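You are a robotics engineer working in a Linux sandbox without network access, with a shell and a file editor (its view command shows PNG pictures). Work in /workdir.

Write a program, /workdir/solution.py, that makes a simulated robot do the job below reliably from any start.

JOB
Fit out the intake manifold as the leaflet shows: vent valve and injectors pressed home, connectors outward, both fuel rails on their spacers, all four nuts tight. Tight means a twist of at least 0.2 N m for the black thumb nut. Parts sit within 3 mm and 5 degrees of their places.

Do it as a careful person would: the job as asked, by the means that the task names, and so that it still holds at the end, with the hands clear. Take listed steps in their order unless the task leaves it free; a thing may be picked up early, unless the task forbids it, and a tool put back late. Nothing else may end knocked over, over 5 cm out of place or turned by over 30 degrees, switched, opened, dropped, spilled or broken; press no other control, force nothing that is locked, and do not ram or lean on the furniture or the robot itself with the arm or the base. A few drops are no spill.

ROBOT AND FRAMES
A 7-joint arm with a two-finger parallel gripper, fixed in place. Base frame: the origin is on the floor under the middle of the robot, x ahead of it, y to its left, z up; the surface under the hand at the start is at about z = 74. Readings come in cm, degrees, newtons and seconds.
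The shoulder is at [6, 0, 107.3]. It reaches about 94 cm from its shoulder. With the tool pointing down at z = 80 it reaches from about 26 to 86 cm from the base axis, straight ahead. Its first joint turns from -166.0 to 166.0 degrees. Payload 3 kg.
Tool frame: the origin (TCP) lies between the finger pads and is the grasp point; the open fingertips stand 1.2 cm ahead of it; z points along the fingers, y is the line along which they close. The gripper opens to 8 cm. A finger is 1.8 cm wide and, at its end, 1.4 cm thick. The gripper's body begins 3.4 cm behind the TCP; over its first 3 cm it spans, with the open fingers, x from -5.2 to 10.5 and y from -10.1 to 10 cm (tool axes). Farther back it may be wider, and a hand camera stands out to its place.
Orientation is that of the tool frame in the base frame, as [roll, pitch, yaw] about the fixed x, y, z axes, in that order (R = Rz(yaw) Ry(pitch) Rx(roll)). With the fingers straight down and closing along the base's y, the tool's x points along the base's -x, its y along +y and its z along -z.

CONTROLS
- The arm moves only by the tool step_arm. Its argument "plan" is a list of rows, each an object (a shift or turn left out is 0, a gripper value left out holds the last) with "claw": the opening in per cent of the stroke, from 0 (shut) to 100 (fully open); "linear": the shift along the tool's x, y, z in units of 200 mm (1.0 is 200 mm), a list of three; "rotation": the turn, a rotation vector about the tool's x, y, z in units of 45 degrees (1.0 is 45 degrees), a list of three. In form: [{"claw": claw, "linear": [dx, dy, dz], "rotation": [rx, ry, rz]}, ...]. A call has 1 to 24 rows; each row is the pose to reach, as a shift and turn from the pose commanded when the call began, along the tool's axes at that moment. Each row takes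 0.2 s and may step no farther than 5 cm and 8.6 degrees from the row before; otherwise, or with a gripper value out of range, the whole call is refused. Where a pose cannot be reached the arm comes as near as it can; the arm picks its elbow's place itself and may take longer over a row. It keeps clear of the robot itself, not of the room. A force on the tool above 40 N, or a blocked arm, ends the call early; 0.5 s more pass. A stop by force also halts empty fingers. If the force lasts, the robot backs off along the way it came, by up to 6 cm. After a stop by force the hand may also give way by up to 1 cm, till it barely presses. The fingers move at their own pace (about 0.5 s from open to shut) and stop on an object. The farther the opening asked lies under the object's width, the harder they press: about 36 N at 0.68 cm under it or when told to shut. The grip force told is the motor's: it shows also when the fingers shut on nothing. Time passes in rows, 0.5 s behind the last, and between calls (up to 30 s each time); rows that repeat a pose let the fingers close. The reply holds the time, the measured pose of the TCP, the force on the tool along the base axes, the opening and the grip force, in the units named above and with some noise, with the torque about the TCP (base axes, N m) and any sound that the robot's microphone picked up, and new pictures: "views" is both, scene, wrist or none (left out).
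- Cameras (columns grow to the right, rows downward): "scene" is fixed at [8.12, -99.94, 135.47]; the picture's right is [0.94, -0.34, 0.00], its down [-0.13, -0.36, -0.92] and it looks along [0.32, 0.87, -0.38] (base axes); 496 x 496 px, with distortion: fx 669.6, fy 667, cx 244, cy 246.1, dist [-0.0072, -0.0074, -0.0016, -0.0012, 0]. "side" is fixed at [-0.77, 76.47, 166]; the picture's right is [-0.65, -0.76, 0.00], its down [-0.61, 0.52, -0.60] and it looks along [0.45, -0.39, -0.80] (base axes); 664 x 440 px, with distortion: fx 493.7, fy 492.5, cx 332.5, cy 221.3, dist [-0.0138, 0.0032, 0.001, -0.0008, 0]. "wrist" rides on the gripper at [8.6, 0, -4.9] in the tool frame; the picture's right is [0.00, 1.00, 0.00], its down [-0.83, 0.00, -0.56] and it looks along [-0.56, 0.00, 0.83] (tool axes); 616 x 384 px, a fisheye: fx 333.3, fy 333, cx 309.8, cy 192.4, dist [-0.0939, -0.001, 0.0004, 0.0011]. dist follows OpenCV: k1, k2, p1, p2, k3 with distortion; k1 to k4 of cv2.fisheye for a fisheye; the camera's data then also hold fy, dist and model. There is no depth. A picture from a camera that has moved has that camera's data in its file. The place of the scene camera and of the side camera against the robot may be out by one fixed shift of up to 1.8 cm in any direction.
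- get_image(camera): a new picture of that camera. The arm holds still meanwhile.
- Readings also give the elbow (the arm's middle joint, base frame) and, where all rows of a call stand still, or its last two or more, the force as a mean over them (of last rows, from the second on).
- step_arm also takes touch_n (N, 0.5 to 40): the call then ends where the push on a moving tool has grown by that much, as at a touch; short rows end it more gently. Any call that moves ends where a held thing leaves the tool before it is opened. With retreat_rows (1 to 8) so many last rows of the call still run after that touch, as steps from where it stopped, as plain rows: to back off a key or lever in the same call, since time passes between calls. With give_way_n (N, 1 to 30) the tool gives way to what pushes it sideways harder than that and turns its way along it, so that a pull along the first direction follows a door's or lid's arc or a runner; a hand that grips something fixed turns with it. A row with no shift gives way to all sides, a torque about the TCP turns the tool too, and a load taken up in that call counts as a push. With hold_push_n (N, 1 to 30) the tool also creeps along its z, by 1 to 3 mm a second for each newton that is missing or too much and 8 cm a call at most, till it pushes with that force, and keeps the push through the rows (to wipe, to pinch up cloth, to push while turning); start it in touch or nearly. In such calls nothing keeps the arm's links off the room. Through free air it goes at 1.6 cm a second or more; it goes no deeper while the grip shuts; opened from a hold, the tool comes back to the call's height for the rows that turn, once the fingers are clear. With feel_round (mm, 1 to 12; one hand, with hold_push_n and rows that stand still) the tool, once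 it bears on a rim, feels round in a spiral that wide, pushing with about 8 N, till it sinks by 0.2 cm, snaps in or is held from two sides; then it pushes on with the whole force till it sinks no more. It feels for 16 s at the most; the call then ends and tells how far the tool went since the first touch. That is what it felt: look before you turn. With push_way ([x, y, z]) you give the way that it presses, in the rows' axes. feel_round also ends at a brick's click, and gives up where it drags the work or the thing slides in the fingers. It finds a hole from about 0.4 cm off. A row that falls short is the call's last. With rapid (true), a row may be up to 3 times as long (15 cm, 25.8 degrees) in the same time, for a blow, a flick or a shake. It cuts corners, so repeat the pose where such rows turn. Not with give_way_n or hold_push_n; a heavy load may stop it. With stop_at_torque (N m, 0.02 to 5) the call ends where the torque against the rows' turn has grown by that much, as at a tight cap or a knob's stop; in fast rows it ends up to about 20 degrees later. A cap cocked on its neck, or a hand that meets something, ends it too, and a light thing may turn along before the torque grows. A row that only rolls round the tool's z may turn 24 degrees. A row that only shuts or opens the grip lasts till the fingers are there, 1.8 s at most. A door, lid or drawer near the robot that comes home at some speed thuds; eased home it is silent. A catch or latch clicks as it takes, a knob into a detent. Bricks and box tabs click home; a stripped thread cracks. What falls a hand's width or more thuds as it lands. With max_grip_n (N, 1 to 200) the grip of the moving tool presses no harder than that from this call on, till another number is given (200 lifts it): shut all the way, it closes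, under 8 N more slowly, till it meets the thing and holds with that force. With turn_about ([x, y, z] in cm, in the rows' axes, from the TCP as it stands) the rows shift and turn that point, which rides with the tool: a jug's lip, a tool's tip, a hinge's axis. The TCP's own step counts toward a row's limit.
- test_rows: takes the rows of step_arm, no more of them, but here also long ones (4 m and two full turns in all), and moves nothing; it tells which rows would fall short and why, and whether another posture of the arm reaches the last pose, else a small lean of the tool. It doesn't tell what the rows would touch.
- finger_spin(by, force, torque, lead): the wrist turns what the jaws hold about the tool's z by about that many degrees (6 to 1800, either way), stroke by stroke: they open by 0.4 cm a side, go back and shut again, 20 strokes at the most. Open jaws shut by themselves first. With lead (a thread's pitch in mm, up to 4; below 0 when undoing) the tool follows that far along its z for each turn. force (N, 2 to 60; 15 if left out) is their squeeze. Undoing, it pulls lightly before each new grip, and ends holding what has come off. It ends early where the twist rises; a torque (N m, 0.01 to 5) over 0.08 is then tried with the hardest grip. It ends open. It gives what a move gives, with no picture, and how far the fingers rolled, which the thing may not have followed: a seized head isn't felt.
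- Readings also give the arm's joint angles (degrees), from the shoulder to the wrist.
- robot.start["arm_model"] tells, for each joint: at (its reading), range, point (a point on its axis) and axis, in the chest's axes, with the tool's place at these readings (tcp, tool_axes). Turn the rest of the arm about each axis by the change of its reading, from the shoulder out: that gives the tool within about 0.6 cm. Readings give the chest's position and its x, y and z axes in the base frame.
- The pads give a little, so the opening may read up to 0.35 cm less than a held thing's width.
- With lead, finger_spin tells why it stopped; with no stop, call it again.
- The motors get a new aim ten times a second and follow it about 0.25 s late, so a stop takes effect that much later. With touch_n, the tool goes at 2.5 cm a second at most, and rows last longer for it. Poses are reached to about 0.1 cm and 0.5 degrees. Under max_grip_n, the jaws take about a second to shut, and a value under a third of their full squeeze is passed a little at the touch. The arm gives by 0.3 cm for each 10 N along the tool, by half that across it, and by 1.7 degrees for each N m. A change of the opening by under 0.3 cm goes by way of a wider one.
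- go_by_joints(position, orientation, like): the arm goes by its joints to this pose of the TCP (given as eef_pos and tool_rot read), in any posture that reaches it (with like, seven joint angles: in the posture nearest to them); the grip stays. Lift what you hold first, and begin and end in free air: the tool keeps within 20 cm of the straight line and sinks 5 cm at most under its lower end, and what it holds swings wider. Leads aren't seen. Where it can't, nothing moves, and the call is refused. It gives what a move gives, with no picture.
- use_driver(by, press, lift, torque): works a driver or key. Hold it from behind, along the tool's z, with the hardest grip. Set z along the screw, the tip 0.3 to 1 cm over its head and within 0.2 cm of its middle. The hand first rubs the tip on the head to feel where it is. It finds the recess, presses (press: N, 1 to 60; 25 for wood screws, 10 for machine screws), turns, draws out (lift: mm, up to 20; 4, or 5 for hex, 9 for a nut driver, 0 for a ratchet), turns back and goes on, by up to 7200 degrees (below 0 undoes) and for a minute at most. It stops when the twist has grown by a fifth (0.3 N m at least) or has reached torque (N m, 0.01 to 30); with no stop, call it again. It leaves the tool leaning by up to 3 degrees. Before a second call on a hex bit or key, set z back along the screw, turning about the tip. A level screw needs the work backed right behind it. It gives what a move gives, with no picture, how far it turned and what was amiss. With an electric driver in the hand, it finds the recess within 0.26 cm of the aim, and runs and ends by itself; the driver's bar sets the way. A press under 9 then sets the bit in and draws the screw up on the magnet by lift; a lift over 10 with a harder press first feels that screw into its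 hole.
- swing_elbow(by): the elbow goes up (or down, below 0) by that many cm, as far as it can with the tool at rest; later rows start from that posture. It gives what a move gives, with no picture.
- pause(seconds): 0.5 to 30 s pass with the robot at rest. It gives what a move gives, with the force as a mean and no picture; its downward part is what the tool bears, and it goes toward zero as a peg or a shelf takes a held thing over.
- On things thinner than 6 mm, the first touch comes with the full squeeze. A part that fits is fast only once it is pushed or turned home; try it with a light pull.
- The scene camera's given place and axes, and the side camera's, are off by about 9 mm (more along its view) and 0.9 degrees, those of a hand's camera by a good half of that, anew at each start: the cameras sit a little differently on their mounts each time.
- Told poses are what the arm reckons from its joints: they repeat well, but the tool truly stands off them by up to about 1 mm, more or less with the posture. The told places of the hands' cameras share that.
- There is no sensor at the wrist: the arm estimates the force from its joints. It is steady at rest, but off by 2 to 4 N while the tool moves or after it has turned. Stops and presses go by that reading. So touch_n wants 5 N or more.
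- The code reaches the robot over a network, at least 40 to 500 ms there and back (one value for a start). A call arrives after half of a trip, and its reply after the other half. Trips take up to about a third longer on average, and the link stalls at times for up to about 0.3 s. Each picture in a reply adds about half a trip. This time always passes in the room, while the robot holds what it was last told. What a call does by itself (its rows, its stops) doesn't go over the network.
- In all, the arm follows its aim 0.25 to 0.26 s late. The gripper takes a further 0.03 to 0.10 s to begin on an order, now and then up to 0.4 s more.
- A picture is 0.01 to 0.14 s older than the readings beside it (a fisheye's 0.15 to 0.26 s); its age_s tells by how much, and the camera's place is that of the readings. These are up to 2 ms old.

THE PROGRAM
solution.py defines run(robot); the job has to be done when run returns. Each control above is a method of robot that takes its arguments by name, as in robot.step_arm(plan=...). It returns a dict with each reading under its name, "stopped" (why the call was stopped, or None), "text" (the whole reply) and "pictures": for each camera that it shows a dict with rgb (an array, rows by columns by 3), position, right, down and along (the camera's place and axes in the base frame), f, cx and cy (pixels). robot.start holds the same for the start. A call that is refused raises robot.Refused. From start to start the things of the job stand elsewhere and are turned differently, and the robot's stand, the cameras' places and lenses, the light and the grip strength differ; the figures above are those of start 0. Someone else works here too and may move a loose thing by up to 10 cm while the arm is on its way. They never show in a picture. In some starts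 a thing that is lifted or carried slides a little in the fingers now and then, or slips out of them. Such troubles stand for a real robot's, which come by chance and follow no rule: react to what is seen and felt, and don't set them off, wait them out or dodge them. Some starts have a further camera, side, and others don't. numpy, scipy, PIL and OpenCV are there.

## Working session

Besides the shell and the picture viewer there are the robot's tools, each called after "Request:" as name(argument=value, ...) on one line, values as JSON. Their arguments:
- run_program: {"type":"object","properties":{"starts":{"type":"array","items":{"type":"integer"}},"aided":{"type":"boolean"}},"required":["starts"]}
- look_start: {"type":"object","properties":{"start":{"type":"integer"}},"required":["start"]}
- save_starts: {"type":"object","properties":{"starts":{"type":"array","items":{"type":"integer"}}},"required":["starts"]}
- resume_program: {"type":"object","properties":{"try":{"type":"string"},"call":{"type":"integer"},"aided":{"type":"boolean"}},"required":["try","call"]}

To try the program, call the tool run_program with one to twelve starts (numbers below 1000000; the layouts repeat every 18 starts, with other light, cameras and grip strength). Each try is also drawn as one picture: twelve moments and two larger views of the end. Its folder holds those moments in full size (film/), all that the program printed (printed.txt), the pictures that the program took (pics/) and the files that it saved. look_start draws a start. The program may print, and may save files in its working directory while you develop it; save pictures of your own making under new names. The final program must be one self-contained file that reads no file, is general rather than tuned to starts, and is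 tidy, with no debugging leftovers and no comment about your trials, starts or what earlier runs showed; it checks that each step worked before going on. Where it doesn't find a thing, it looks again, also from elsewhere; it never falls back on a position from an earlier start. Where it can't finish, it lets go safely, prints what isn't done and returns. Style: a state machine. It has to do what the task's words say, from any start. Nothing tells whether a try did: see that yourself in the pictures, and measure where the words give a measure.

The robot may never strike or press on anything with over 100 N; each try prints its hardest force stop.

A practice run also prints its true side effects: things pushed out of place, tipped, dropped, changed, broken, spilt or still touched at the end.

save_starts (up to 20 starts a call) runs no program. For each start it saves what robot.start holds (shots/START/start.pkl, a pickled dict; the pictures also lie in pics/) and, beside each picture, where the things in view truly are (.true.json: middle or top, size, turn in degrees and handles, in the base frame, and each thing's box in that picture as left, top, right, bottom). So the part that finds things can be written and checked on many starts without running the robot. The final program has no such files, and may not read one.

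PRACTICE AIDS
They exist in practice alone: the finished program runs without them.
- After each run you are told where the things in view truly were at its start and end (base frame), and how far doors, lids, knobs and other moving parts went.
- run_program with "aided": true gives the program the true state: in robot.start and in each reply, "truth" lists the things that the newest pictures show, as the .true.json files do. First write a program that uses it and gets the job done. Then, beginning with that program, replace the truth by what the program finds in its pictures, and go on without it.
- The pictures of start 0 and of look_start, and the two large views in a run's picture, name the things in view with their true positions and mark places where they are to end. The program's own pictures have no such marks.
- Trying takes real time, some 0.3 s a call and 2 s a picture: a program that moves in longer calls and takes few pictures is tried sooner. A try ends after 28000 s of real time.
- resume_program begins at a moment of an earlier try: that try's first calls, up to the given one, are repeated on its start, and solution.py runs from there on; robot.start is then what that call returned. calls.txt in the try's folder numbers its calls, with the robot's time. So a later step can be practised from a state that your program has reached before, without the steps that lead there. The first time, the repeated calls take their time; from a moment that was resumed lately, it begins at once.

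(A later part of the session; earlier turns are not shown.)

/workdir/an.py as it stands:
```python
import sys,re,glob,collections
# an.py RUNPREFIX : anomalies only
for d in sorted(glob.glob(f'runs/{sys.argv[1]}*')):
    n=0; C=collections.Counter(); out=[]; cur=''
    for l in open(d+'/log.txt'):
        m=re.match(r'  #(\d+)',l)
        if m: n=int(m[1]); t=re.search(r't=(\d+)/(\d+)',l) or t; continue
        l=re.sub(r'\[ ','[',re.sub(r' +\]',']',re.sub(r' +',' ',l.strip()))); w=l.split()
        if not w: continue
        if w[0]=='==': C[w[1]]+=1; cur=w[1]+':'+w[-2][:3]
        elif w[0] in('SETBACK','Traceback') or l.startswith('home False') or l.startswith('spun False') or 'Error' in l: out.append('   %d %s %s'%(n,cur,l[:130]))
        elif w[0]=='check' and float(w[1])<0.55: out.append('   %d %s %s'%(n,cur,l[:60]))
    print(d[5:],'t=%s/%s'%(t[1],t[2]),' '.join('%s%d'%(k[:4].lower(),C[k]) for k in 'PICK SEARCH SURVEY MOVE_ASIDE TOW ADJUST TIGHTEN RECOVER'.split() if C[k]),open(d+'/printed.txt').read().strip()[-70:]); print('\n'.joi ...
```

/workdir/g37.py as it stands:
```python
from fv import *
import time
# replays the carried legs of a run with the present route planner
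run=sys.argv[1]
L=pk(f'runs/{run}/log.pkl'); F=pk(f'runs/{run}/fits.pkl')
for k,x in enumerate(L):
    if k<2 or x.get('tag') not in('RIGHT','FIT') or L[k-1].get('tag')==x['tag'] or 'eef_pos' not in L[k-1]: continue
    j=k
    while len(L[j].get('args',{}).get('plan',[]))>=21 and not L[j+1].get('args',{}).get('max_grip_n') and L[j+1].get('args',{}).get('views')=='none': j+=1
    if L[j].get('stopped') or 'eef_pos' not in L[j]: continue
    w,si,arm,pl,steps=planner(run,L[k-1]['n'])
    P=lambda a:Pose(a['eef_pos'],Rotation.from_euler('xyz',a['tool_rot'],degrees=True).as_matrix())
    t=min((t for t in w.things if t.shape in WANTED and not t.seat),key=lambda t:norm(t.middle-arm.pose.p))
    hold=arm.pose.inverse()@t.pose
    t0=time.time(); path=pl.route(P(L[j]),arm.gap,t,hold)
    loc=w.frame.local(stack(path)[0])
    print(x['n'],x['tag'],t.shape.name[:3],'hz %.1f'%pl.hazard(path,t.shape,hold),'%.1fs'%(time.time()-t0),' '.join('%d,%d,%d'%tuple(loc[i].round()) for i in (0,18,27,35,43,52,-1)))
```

Request:
run_program(starts=[169,170,171,172,173,174,175,176], aided=true)

```text
start 169: the program ran to its end; ended at 2772 s after 761 calls; force stops 0; side effects: none; picture: runs/035_start169/film.png
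truly, at the start (base frame, cm): rail spacer middle [76.5, 45.4, 75.5], turned 50.0 degrees; rail spacer middle [57.8, 30.5, 76.3], turned 118.0 degrees; rail spacer middle [49.0, 61.5, 75.5], turned -169.0 degrees; rail spacer middle [53.0, 5.9, 75.5], turned -142.0 degrees; fuel rail middle [29.2, 77.2, 75.2], turned -56.0 degrees; fuel rail middle [65.6, 40.9, 75.2], turned -45.0 degrees; fuel injector middle [-5.0, 68.7, 74.9], turned -32.0 degrees; fuel injector middle [6.4, 74.9, 74.9], turned 137.0 degrees; fuel injector middle [9.9, 47.1, 74.9], turned -179.0 degrees; fuel injector middle [12.1, 43.8, 74.9], turned 157.0 degrees; fuel injector middle [18.0, 36.4, 74.9], turned -21.0 degrees; fuel injector middle [0.5, 52.4, 74.9], turned 134.0 degrees; fuel injector middle [22.1, 76.8, 75.7], turned -46.0 degrees; fuel injector middle [22.7, 66.8, 75.5], turned -20.0 degrees; black thumb nut middle [61.5, 24.8, 75.6], turned 149.0 degrees; black thumb nut middle [47.0, 6.1, 74.8], turned -176.0 degrees
truly, at the end (base frame, cm): rail spacer middle [35.7, 32.5, 84.5], turned 82.0 degrees; rail spacer middle [46.7, 43.5, 84.5], turned 154.0 degrees; rail spacer middle [30.9, 59.4, 84.5], turned -174.0 degrees; rail spacer middle [19.9, 48.3, 84.5], turned -59.0 degrees; fuel rail middle [26.9, 39.5, 85.6], turned -45.0 degrees; fuel rail middle [39.6, 52.4, 85.6], turned 135.0 degrees; fuel injector middle [21.5, 42.1, 82.3], turned -45.0 degrees; fuel injector middle [29.2, 65.6, 82.3], turned 135.0 degrees; fuel injector middle [29.4, 34.2, 82.3], turned -45.0 degrees; fuel injector middle [52.9, 41.9, 82.3], turned 135.0 degrees; fuel injector middle [37.3, 26.3, 82.3], turned -45.0 degrees; fuel injector middle [37.1, 57.7, 82.3], turned 135.0 degrees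; fuel injector middle [45.0, 49.8, 82.3], turned 135.0 degrees; fuel injector middle [13.6, 50.0, 82.3], turned -46.0 degrees; black thumb nut middle [30.9, 59.4, 87.6], turned -25.0 degrees; black thumb nut middle [19.8, 48.3, 87.6], turned -137.0 degrees
The manifold is fitted out.

start 170: the program ran to its end; ended at 2531 s after 717 calls; force stops 0; side effects: none; picture: runs/035_start170/film.png
truly, at the start (base frame, cm): rail spacer middle [87.6, -2.6, 75.5], turned 100.0 degrees; rail spacer middle [81.6, 9.4, 75.5], turned 96.0 degrees; rail spacer middle [63.7, 27.9, 75.5], turned -18.0 degrees; rail spacer middle [78.7, 14.3, 75.5], turned 152.0 degrees; fuel rail middle [53.8, 48.2, 75.2], turned -45.0 degrees; fuel rail middle [84.6, 15.7, 75.2], turned -44.0 degrees; fuel injector middle [26.8, 47.4, 74.9], turned -142.0 degrees; fuel injector middle [39.2, 52.9, 74.9], turned -175.0 degrees; fuel injector middle [19.8, 42.6, 74.9], turned 143.0 degrees; fuel injector middle [35.3, 15.9, 74.9], turned 74.0 degrees; fuel injector middle [18.5, 29.3, 74.9], turned 87.0 degrees; fuel injector middle [54.9, 38.0, 74.9], turned -170.0 degrees; fuel injector middle [45.5, 43.7, 74.9], turned -34.0 degrees; fuel injector middle [26.5, 56.8, 74.9], turned 30.0 degrees; black thumb nut middle [41.6, 8.1, 74.8], turned 118.0 degrees; black thumb nut middle [65.8, -5.5, 75.6], turned 153.0 degrees
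truly, at the end (base frame, cm): rail spacer middle [56.8, 4.2, 84.5], turned 115.0 degrees; rail spacer middle [67.9, 15.3, 84.5], turned 107.0 degrees; rail spacer middle [52.1, 31.2, 84.5], turned -8.0 degrees; rail spacer middle [41.0, 20.0, 84.5], turned -155.0 degrees; fuel rail middle [60.9, 24.1, 85.6], turned 135.0 degrees; fuel rail middle [48.1, 11.2, 85.6], turned -45.0 degrees; fuel injector middle [58.5, -2.0, 82.3], turned -45.0 degrees; fuel injector middle [74.1, 13.6, 82.3], turned 135.0 degrees; fuel injector middle [50.6, 5.9, 82.3], turned -45.0 degrees; fuel injector middle [50.4, 37.4, 82.3], turned 138.0 degrees; fuel injector middle [66.2, 21.5, 82.3], turned 135.0 degrees; fuel injector middle [42.7, 13.8, 82.3], turned -45.0 degrees; fuel injector middle [34.8, 21.7, 82.3], turned -45.0 degrees; fuel injector middle [58.3, 29.4, 82.3], turned 135.0 degrees; black thumb nut middle [41.0, 20.1, 87.6], turned -173.0 degrees; black thumb nut middle [56.8, 4.3, 87.6], turned 148.0 degrees
The manifold is fitted out.

start 171: the program ran to its end; ended at 2418 s after 705 calls; force stops 0; side effects: none; picture: runs/035_start171/film.png
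truly, at the start (base frame, cm): rail spacer middle [59.3, 39.4, 75.5], turned 82.0 degrees; rail spacer middle [65.0, 17.6, 76.3], turned 135.0 degrees; rail spacer middle [84.6, 31.4, 75.5], turned 155.0 degrees; rail spacer middle [85.3, 12.2, 75.5], turned 131.0 degrees; fuel rail middle [46.3, 62.9, 75.2], turned -45.0 degrees; fuel rail middle [78.4, 30.1, 75.2], turned -45.0 degrees; fuel injector middle [13.7, 41.8, 74.9], turned 66.0 degrees; fuel injector middle [23.1, 31.2, 74.9], turned 176.0 degrees; fuel injector middle [37.7, 61.7, 74.9], turned -114.0 degrees; fuel injector middle [16.6, 36.1, 74.9], turned 21.0 degrees; fuel injector middle [12.4, 57.4, 74.9], turned 117.0 degrees; fuel injector middle [20.6, 65.5, 74.9], turned 153.0 degrees; fuel injector middle [47.8, 52.9, 74.9], turned 51.0 degrees; fuel injector middle [46.1, 73.9, 74.9], turned 42.0 degrees; black thumb nut middle [39.6, 14.0, 74.8], turned 116.0 degrees; black thumb nut middle [47.1, 8.4, 74.8], turned -178.0 degrees
truly, at the end (base frame, cm): rail spacer middle [33.9, 34.2, 84.5], turned 157.0 degrees; rail spacer middle [60.9, 29.4, 84.5], turned 144.0 degrees; rail spacer middle [49.8, 18.4, 84.5], turned 147.0 degrees; rail spacer middle [45.0, 45.2, 84.5], turned 171.0 degrees; fuel rail middle [53.8, 38.2, 85.6], turned 135.0 degrees; fuel rail middle [41.0, 25.4, 85.6], turned -45.0 degrees; fuel injector middle [35.6, 28.0, 82.3], turned -45.0 degrees; fuel injector middle [59.1, 35.6, 82.3], turned 135.0 degrees; fuel injector middle [67.0, 27.7, 82.3], turned 135.0 degrees; fuel injector middle [43.5, 20.1, 82.3], turned -45.0 degrees; fuel injector middle [51.4, 12.2, 82.3], turned -45.0 degrees; fuel injector middle [51.2, 43.6, 82.3], turned 135.0 degrees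; fuel injector middle [27.7, 35.9, 82.3], turned -45.0 degrees; fuel injector middle [43.3, 51.5, 82.3], turned 135.0 degrees; black thumb nut middle [34.0, 34.2, 87.6], turned 148.0 degrees; black thumb nut middle [49.8, 18.4, 87.6], turned -162.0 degrees
The manifold is fitted out.

start 172: the program ran to its end; ended at 2363 s after 716 calls; force stops 0; side effects: none; picture: runs/035_start172/film.png
truly, at the start (base frame, cm): rail spacer middle [38.8, -29.1, 75.5], turned -103.0 degrees; rail spacer middle [45.3, -53.8, 76.3], turned -66.0 degrees; rail spacer middle [58.9, -42.4, 75.5], turned -53.0 degrees; rail spacer middle [56.0, -71.7, 75.5], turned 167.0 degrees; fuel rail middle [75.5, 9.4, 75.2], turned -94.0 degrees; fuel rail middle [76.3, -49.2, 75.2], turned -90.0 degrees; fuel injector middle [48.2, 23.9, 74.9], turned 100.0 degrees; fuel injector middle [58.2, 21.5, 74.9], turned 51.0 degrees; fuel injector middle [65.9, 3.3, 74.9], turned 131.0 degrees; fuel injector middle [40.8, 15.0, 74.9], turned 169.0 degrees; fuel injector middle [40.6, 0.7, 74.9], turned 163.0 degrees; fuel injector middle [89.2, 7.3, 74.9], turned -20.0 degrees; fuel injector middle [69.7, 23.1, 74.9], turned 84.0 degrees; fuel injector middle [37.8, 5.6, 74.9], turned -5.0 degrees; black thumb nut middle [66.1, -60.1, 74.8], turned 91.0 degrees; black thumb nut middle [68.3, -47.1, 74.8], turned 52.0 degrees
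truly, at the end (base frame, cm): rail spacer middle [48.2, -32.1, 84.5], turned -103.0 degrees; rail spacer middle [48.2, -9.8, 84.5], turned -23.0 degrees; rail spacer middle [63.8, -32.2, 84.5], turned -33.0 degrees; rail spacer middle [63.8, -9.8, 84.5], turned 176.0 degrees; fuel rail middle [65.0, -21.0, 85.6], turned 90.0 degrees; fuel rail middle [46.9, -21.0, 85.6], turned -90.0 degrees; fuel injector middle [45.0, -15.4, 82.3], turned -90.0 degrees; fuel injector middle [67.0, -15.4, 82.3], turned 92.0 degrees; fuel injector middle [45.0, -26.6, 82.3], turned -90.0 degrees; fuel injector middle [67.0, -26.6, 82.3], turned 89.0 degrees; fuel injector middle [67.0, -4.2, 82.3], turned 90.0 degrees; fuel injector middle [45.0, -4.2, 82.3], turned -90.0 degrees; fuel injector middle [45.0, -37.8, 82.3], turned -90.0 degrees; fuel injector middle [67.0, -37.7, 82.3], turned 93.0 degrees; black thumb nut middle [63.8, -9.8, 87.6], turned 100.0 degrees; black thumb nut middle [63.8, -32.2, 87.6], turned 28.0 degrees
The manifold is fitted out.

start 173: the program ran to its end; ended at 2632 s after 743 calls; force stops 5, the hardest at 43 N; side effects: none; picture: runs/035_start173/film.png
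truly, at the start (base frame, cm): rail spacer middle [39.6, -36.1, 75.5], turned -109.0 degrees; rail spacer middle [36.7, -13.1, 75.5], turned 47.0 degrees; rail spacer middle [19.3, -25.8, 75.5], turned 23.0 degrees; rail spacer middle [29.8, -38.0, 76.3], turned -115.0 degrees; fuel rail middle [86.5, -16.2, 75.2], turned 48.0 degrees; fuel rail middle [48.1, -51.8, 75.2], turned -134.0 degrees; fuel injector middle [84.3, 16.0, 74.9], turned -77.0 degrees; fuel injector middle [61.9, 15.8, 74.9], turned 13.0 degrees; fuel injector middle [88.5, 6.9, 74.9], turned -67.0 degrees; fuel injector middle [65.5, -0.3, 77.3], turned -69.0 degrees; fuel injector middle [59.6, 8.3, 75.5], turned 162.0 degrees; fuel injector middle [49.6, -1.0, 74.9], turned 175.0 degrees; fuel injector middle [81.2, -8.2, 74.9], turned -52.0 degrees; fuel injector middle [76.6, 21.5, 74.9], turned 39.0 degrees; black thumb nut middle [29.8, -58.2, 74.8], turned 67.0 degrees; black thumb nut middle [10.1, -44.0, 74.8], turned -132.0 degrees
truly, at the end (base frame, cm): rail spacer middle [50.7, -32.6, 84.5], turned -78.0 degrees; rail spacer middle [39.6, -21.5, 84.5], turned -62.0 degrees; rail spacer middle [66.4, -16.7, 84.5], turned 77.0 degrees; rail spacer middle [55.4, -5.7, 84.5], turned -58.0 degrees; fuel rail middle [46.6, -12.7, 85.6], turned -135.0 degrees; fuel rail middle [59.5, -25.5, 85.6], turned 45.0 degrees; fuel injector middle [57.1, 0.6, 82.3], turned -137.0 degrees; fuel injector middle [49.0, -38.7, 82.3], turned 45.0 degrees; fuel injector middle [64.8, -22.9, 82.3], turned 45.0 degrees; fuel injector middle [33.4, -23.2, 82.3], turned -135.0 degrees; fuel injector middle [41.3, -15.3, 82.3], turned -135.0 degrees; fuel injector middle [56.9, -30.8, 82.3], turned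 45.0 degrees; fuel injector middle [72.7, -15.0, 82.3], turned 47.0 degrees; fuel injector middle [49.2, -7.3, 82.3], turned -135.0 degrees; black thumb nut middle [66.5, -16.7, 87.6], turned 88.0 degrees; black thumb nut middle [55.4, -5.7, 87.6], turned -156.0 degrees
The manifold is fitted out.

start 174: the program ran to its end; ended at 2770 s after 792 calls; force stops 0; side effects: none; picture: runs/035_start174/film.png
truly, at the start (base frame, cm): rail spacer middle [62.0, 14.7, 76.3], turned -139.0 degrees; rail spacer middle [65.9, -3.7, 75.5], turned 137.0 degrees; rail spacer middle [67.0, 13.8, 76.3], turned 132.0 degrees; rail spacer middle [59.0, 6.0, 76.3], turned 45.0 degrees; fuel rail middle [40.8, 62.9, 75.2], turned -47.0 degrees; fuel rail middle [77.4, 21.5, 75.2], turned 138.0 degrees; fuel injector middle [15.0, 30.2, 74.9], turned 140.0 degrees; fuel injector middle [31.5, 61.4, 74.9], turned 56.0 degrees; fuel injector middle [22.5, 32.3, 76.9], turned 129.0 degrees; fuel injector middle [3.6, 43.7, 74.9], turned 167.0 degrees; fuel injector middle [14.7, 60.2, 74.9], turned -130.0 degrees; fuel injector middle [6.9, 61.7, 74.9], turned 117.0 degrees; fuel injector middle [13.8, 37.2, 74.9], turned -106.0 degrees; fuel injector middle [42.6, 53.8, 75.4], turned 100.0 degrees; black thumb nut middle [61.6, -5.1, 74.8], turned 38.0 degrees; black thumb nut middle [52.7, -5.3, 74.8], turned 125.0 degrees
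truly, at the end (base frame, cm): rail spacer middle [53.7, 29.4, 84.5], turned -129.0 degrees; rail spacer middle [26.9, 34.2, 84.5], turned -147.0 degrees; rail spacer middle [37.9, 45.2, 84.5], turned -174.0 degrees; rail spacer middle [42.7, 18.4, 84.5], turned 74.0 degrees; fuel rail middle [33.9, 25.4, 85.6], turned -45.0 degrees; fuel rail middle [46.7, 38.2, 85.6], turned 135.0 degrees; fuel injector middle [60.0, 27.7, 82.3], turned 135.0 degrees; fuel injector middle [44.2, 43.6, 82.3], turned 135.0 degrees; fuel injector middle [52.1, 35.6, 82.3], turned 135.0 degrees; fuel injector middle [36.5, 20.1, 82.3], turned -45.0 degrees; fuel injector middle [44.4, 12.2, 82.3], turned -45.0 degrees; fuel injector middle [20.7, 35.9, 82.3], turned -45.0 degrees; fuel injector middle [36.2, 51.5, 82.3], turned 136.0 degrees; fuel injector middle [28.6, 28.0, 82.3], turned -45.0 degrees; black thumb nut middle [37.9, 45.2, 87.6], turned 68.0 degrees; black thumb nut middle [53.7, 29.4, 87.6], turned 145.0 degrees
The manifold is fitted out.

start 175: the program ran to its end; ended at 1331 s after 446 calls; force stops 0; side effects: im injector on the floor; picture: runs/035_start175/film.png
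truly, at the start (base frame, cm): rail spacer middle [67.2, -23.2, 75.5], turned -89.0 degrees; rail spacer middle [40.7, -48.1, 75.5], turned -178.0 degrees; rail spacer middle [46.6, -27.6, 75.5], turned 177.0 degrees; rail spacer middle [50.6, -32.9, 76.3], turned -143.0 degrees; fuel rail middle [72.2, 16.8, 75.2], turned -90.0 degrees; fuel rail middle [72.3, -35.8, 75.2], turned -91.0 degrees; fuel injector middle [36.4, 3.0, 74.9], turned -178.0 degrees; fuel injector middle [32.6, 14.2, 74.9], turned 1.0 degrees; fuel injector middle [66.2, 11.4, 74.9], turned 63.0 degrees; fuel injector middle [34.0, 29.1, 74.9], turned 12.0 degrees; fuel injector middle [62.0, 30.1, 74.9], turned -21.0 degrees; fuel injector middle [66.9, 4.1, 74.9], turned -11.0 degrees; fuel injector middle [80.3, 21.2, 74.9], turned 7.0 degrees; fuel injector middle [63.9, 18.3, 74.9], turned 70.0 degrees; black thumb nut middle [36.2, -16.7, 74.8], turned -17.0 degrees; black thumb nut middle [64.1, -33.8, 74.8], turned -50.0 degrees
truly, at the end (base frame, cm): rail spacer middle [67.2, -23.2, 75.5], turned -89.0 degrees; rail spacer middle [40.7, -48.1, 75.5], turned -178.0 degrees; rail spacer middle [46.6, -27.6, 75.5], turned 177.0 degrees; rail spacer middle [50.6, -32.9, 76.3], turned -143.0 degrees; fuel rail middle [72.2, 16.8, 75.2], turned -90.0 degrees; fuel rail middle [72.3, -35.8, 75.2], turned -91.0 degrees; fuel injector middle [40.0, -11.6, 82.3], turned -90.0 degrees; fuel injector middle [62.0, -11.6, 82.3], turned 89.0 degrees; fuel injector middle [62.0, -22.8, 82.3], turned 90.0 degrees; fuel injector middle [62.0, -0.4, 82.3], turned 90.0 degrees; fuel injector middle [40.0, 10.8, 82.3], turned -90.0 degrees; fuel injector middle [42.6, -93.8, 0.9], turned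 24.0 degrees; fuel injector middle [40.0, -22.8, 82.3], turned -89.0 degrees; fuel injector middle [40.0, -0.4, 82.3], turned -90.0 degrees; black thumb nut middle [36.2, -16.7, 74.8], turned -17.0 degrees; black thumb nut middle [64.1, -33.8, 74.8], turned -50.0 degrees
Not done: 1 x injector, 4 x spacer, 2 x fuel rail, 4 x nut

start 176: the program ran to its end; ended at 2322 s after 661 calls; force stops 0; side effects: none; picture: runs/035_start176/film.png
truly, at the start (base frame, cm): rail spacer middle [73.0, 22.4, 75.5], turned -172.0 degrees; rail spacer middle [53.5, -3.6, 75.5], turned -98.0 degrees; rail spacer middle [65.2, 4.2, 75.5], turned 68.0 degrees; rail spacer middle [67.3, 8.0, 75.5], turned -139.0 degrees; fuel rail middle [47.9, 55.3, 75.2], turned -49.0 degrees; fuel rail middle [83.8, 19.9, 75.2], turned -47.0 degrees; fuel injector middle [31.6, 17.3, 74.9], turned 160.0 degrees; fuel injector middle [10.3, 34.0, 74.9], turned -167.0 degrees; fuel injector middle [14.2, 49.0, 74.9], turned -111.0 degrees; fuel injector middle [17.8, 30.0, 74.9], turned 62.0 degrees; fuel injector middle [35.8, 42.7, 76.8], turned 173.0 degrees; fuel injector middle [27.8, 57.6, 74.9], turned 128.0 degrees; fuel injector middle [24.6, 25.8, 74.9], turned 141.0 degrees; fuel injector middle [39.7, 50.3, 74.9], turned 32.0 degrees; black thumb nut middle [84.6, 9.8, 74.8], turned 167.0 degrees; black thumb nut middle [76.3, 18.0, 74.8], turned 50.0 degrees
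truly, at the end (base frame, cm): rail spacer middle [48.5, 34.6, 84.5], turned -164.0 degrees; rail spacer middle [37.5, 23.7, 84.5], turned 1.0 degrees; rail spacer middle [53.3, 7.8, 84.5], turned 88.0 degrees; rail spacer middle [64.4, 18.8, 84.5], turned -112.0 degrees; fuel rail middle [57.4, 27.6, 85.6], turned 135.0 degrees; fuel rail middle [44.5, 14.8, 85.6], turned -45.0 degrees; fuel injector middle [47.1, 9.5, 82.3], turned -45.0 degrees; fuel injector middle [39.2, 17.4, 82.3], turned -45.0 degrees; fuel injector middle [46.9, 40.9, 82.3], turned 135.0 degrees; fuel injector middle [55.0, 1.5, 82.3], turned -45.0 degrees; fuel injector middle [70.6, 17.1, 82.3], turned 135.0 degrees; fuel injector middle [54.8, 33.0, 82.3], turned 135.0 degrees; fuel injector middle [62.7, 25.0, 82.3], turned 135.0 degrees; fuel injector middle [31.3, 25.3, 82.3], turned -45.0 degrees; black thumb nut middle [64.3, 18.8, 87.6], turned 143.0 degrees; black thumb nut middle [48.5, 34.6, 87.6], turned -32.0 degrees
The manifold is fitted out.
```

```bash
cd /workdir && python3 an.py 035 | grep -v "spun False [0-9.]* None" | cut -c1-220
```

```text
035_start169 t=2772/2998 pick28 sear9 surv1 move5 adju1 tigh8 reco4 The manifold is fitted out.
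   326 FIT:spa SETBACK the spacer slipped out
   355 FIT:spa SETBACK the spacer slipped out
   419 FIT:spa SETBACK the spacer slipped out
   600 FIT:nut SETBACK the nut slipped out
035_start170 t=2531/2820 pick24 sear5 surv1 move5 adju3 tigh8 The manifold is fitted out.
035_start171 t=2418/2663 pick25 sear6 surv1 move4 adju1 tigh8 reco3 The manifold is fitted out.
   143 RIGHT:inj SETBACK the injector is about to roll out of the fingers
   217 RIGHT:inj SETBACK the injector slipped out
   390 PICK:spa SETBACK the fingers did not get hold of the spacer
035_start172 t=2363/2761 pick23 sear4 surv1 move4 adju2 tigh8 The manifold is fitted out.
035_start173 t=2631/2860 pick27 sear8 surv1 move10 adju1 tigh8 reco6 The manifold is fitted out.
   237 MOVE_ASIDE:inj SETBACK stopped in row 12: the force on the tool passed its limit at 40 N (the readings are from after the stop); the commanded po
   240 MOVE_ASIDE:inj SETBACK stopped in row 8: the force on the tool passed its limit at 40 N (the readings are from after the stop); the commanded pos
   243 MOVE_ASIDE:inj SETBACK stopped in row 13: the force on the tool passed its limit at 40 N (the readings are from after the stop); the commanded po
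   246 MOVE_ASIDE:inj SETBACK stopped in row 10: the force on the tool passed its limit at 40 N (the readings are from after the stop); the commanded po
   249 MOVE_ASIDE:inj SETBACK the injector slipped out
   618 FIT:nut SETBACK the nut slipped out
035_start174 t=2770/2958 pick27 sear8 surv1 move4 adju4 tigh8 reco5 The manifold is fitted out.
   60 PICK:inj SETBACK the fingers did not get hold of the injector
   71 PICK:inj SETBACK the fingers did not get hold of the injector
   112 RIGHT:inj SETBACK the injector slipped out
   309 MOVE_ASIDE:inj SETBACK the injector slipped out
   538 FIT:rai SETBACK the fuel rail slipped out
035_start175 t=1331/1861 pick16 sear8 surv5 move5 adju2 reco3 Not done: 1 x injector, 4 x spacer, 2 x fuel rail, 4 x nut
   140 RIGHT:inj SETBACK the injector slipped out
   194 RIGHT:inj SETBACK the injector slipped out
   273 FIT:inj SETBACK the injector slipped out
   415 CHECK:inj check 0.18 [-0.12 0.34 0.31] [-0.8 6.1 -170.] at [-16.7 9.5 
   431 CHECK:inj check 0.22 [0.15 0.47 -1.23] [2.5 -9. 165.9] at [-16.8 9.5 7
035_start176 t=2322/2603 pick21 sear2 surv1 move2 adju1 tigh8 The manifold is fitted out.
```

```bash
cd /workdir && python3 dr.py 035 2>&1 | cut -c1-250
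```

```text
035_start169 326 FIT spacer g37 from [29.3  5.4  5.7] stop [11.   3.6 17.7] -> (array([12.7,  0.4,  9.7]), 90)
035_start169 355 FIT spacer g37 from [ 0.2 22.   5.2] stop [-11.2  17.2  13.5] -> ?
035_start169 419 FIT spacer g37 from [22.1  0.2 11.4] stop [22.1 15.   7.6] -> ?
035_start169 600 FIT nut g35 from [36.1  4.   5.1] stop [-3.7 17.9 10.7] -> (array([ 6. , 17.3,  1.1]), 53)
035_start171 217 RIGHT injector g0 from [47.4 -9.3  4.5] stop [47.4 -9.3  4.5] -> (array([49.7, -9.6,  0.9]), 90)
035_start173 249 MOVE_ASIDE injector g33 from [-4.3 -2.4 16.4] stop [-3.1 -1.9 14.5] -> (array([-2.9, -1.5, 10. ]), 96)
035_start173 618 FIT nut g31 from [ 47.9 -12.7   4.8] stop [12.2  0.2 14.6] -> (array([22.9, -0. ,  0.7]), 0)
035_start174 112 RIGHT injector g28 from [-34.5 -17.1   4.3] stop [-31.9  -6.1   7.1] -> (array([-33.9, -17.5,   0.8]), 90)
035_start174 309 MOVE_ASIDE injector g26 from [-24.6 -17.    4.6] stop [-41.5  -9.2   4.3] -> (array([-35.2,  -4.5,   0.8]), 90)
035_start174 538 FIT fuel rail g29 from [33.4 20.1  4.5] stop [ 7.7 20.1  9.7] -> (array([17.6, 19.1,  1.1]), 0)
035_start175 140 RIGHT injector g36 from [-26.4  29.3   4.9] stop [ 0.8 17.9  6.3] -> (array([ 5.7, 23.9,  0.8]), 90)
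035_start175 194 RIGHT injector g36 from [-3.5 17.9  9.5] stop [14.8 17.9 12.2] -> (array([ 5.2, 21.5,  0.8]), 90)
035_start175 273 FIT injector g36 from [22.3 -0.6 11.4] stop [  8.7 -15.9  13.2] -> (array([ 87.8,  -8.4, -73.2]), 90)
```

```bash
cd /workdir && python3 ls.py 035_start175 264:285 | cut -c1-260; python3 g37.py 035_start175 2>&1 | tail -30 | cut -c1-250
```

```text
 H.71/-19 H.84/11 >c1.3 | SETBACK the injector slipped out SEARCH SURVEY
21 FIT ven hz 2.3 0.9s 35,14,6 32,9,5 28,3,8 23,0,13 17,0,13 11,0,14 6,0,15
43 RIGHT inj hz 1.9 1.4s -17,16,4 -10,18,10 1,18,8 10,18,10 19,18,11 21,9,12 21,1,11
49 FIT inj hz 1.6 1.1s 22,1,11 22,3,12 22,6,12 22,9,12 22,11,11 19,11,12 17,11,13
82 RIGHT inj hz 5.0 1.3s -20,-19,4 -20,-3,12 -20,15,8 -8,18,10 7,18,8 21,15,11 21,1,12
89 FIT inj hz 2.1 1.3s 22,1,12 22,7,12 22,14,8 18,16,12 12,16,13 6,16,13 5,11,14
111 RIGHT inj hz 2.7 1.2s -34,-17,5 -30,-1,6 -26,17,6 -11,18,11 6,18,7 21,15,11 21,1,12
118 FIT inj hz 2.4 1.3s 22,1,12 22,9,11 21,16,12 13,16,13 5,16,12 -4,16,10 -5,11,14
140 RIGHT inj hz 0.9 1.1s -26,29,5 -26,23,6 -24,18,6 -18,18,10 -12,18,8 -5,18,9 1,18,6
152 RIGHT inj hz 1.4 1.5s 6,24,4 12,24,5 19,24,6 21,20,7 21,13,13 21,5,12 21,-1,11
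158 FIT inj hz 2.2 1.1s 22,-1,11 22,-3,11 22,-6,12 22,-9,12 22,-11,11 19,-11,12 17,-11,13
193 RIGHT inj hz 1.7 1.2s -45,-6,4 -37,3,5 -29,14,5 -20,18,9 -8,18,13 5,18,10 15,18,12
220 RIGHT inj hz 2.1 1.3s -44,7,5 -32,14,5 -17,18,6 -3,18,8 10,18,11 21,13,11 21,1,12
226 FIT inj hz 9.4 1.3s 22,1,11 22,-7,12 22,-16,11 14,-16,9 5,-16,11 -4,-16,9 -6,-11,13
261 RIGHT inj hz 2.2 1.3s -43,6,4 -32,14,5 -18,18,10 -4,18,8 10,18,10 21,13,10 21,1,11
273 FIT inj hz 5.4 1.5s 22,-1,11 22,-5,15 22,-11,13 22,-15,10 18,-16,12 13,-16,12 9,-16,13
320 RIGHT inj hz 2.7 1.3s -45,6,4 -33,14,5 -17,18,11 -3,18,10 11,18,13 21,12,14 21,-1,12
332 FIT inj hz 10.4 1.5s 22,1,12 22,-5,15 22,-12,13 19,-16,9 13,-16,12 6,-16,13 6,-11,13
366 RIGHT inj hz 2.2 1.3s -43,10,4 -31,16,6 -16,18,11 -3,18,8 11,18,10 21,13,11 21,1,11
372 FIT inj hz 9.9 1.4s 22,1,11 15,0,15 5,0,19 -3,0,15 -11,0,15 -17,-3,15 -17,-11,13
```

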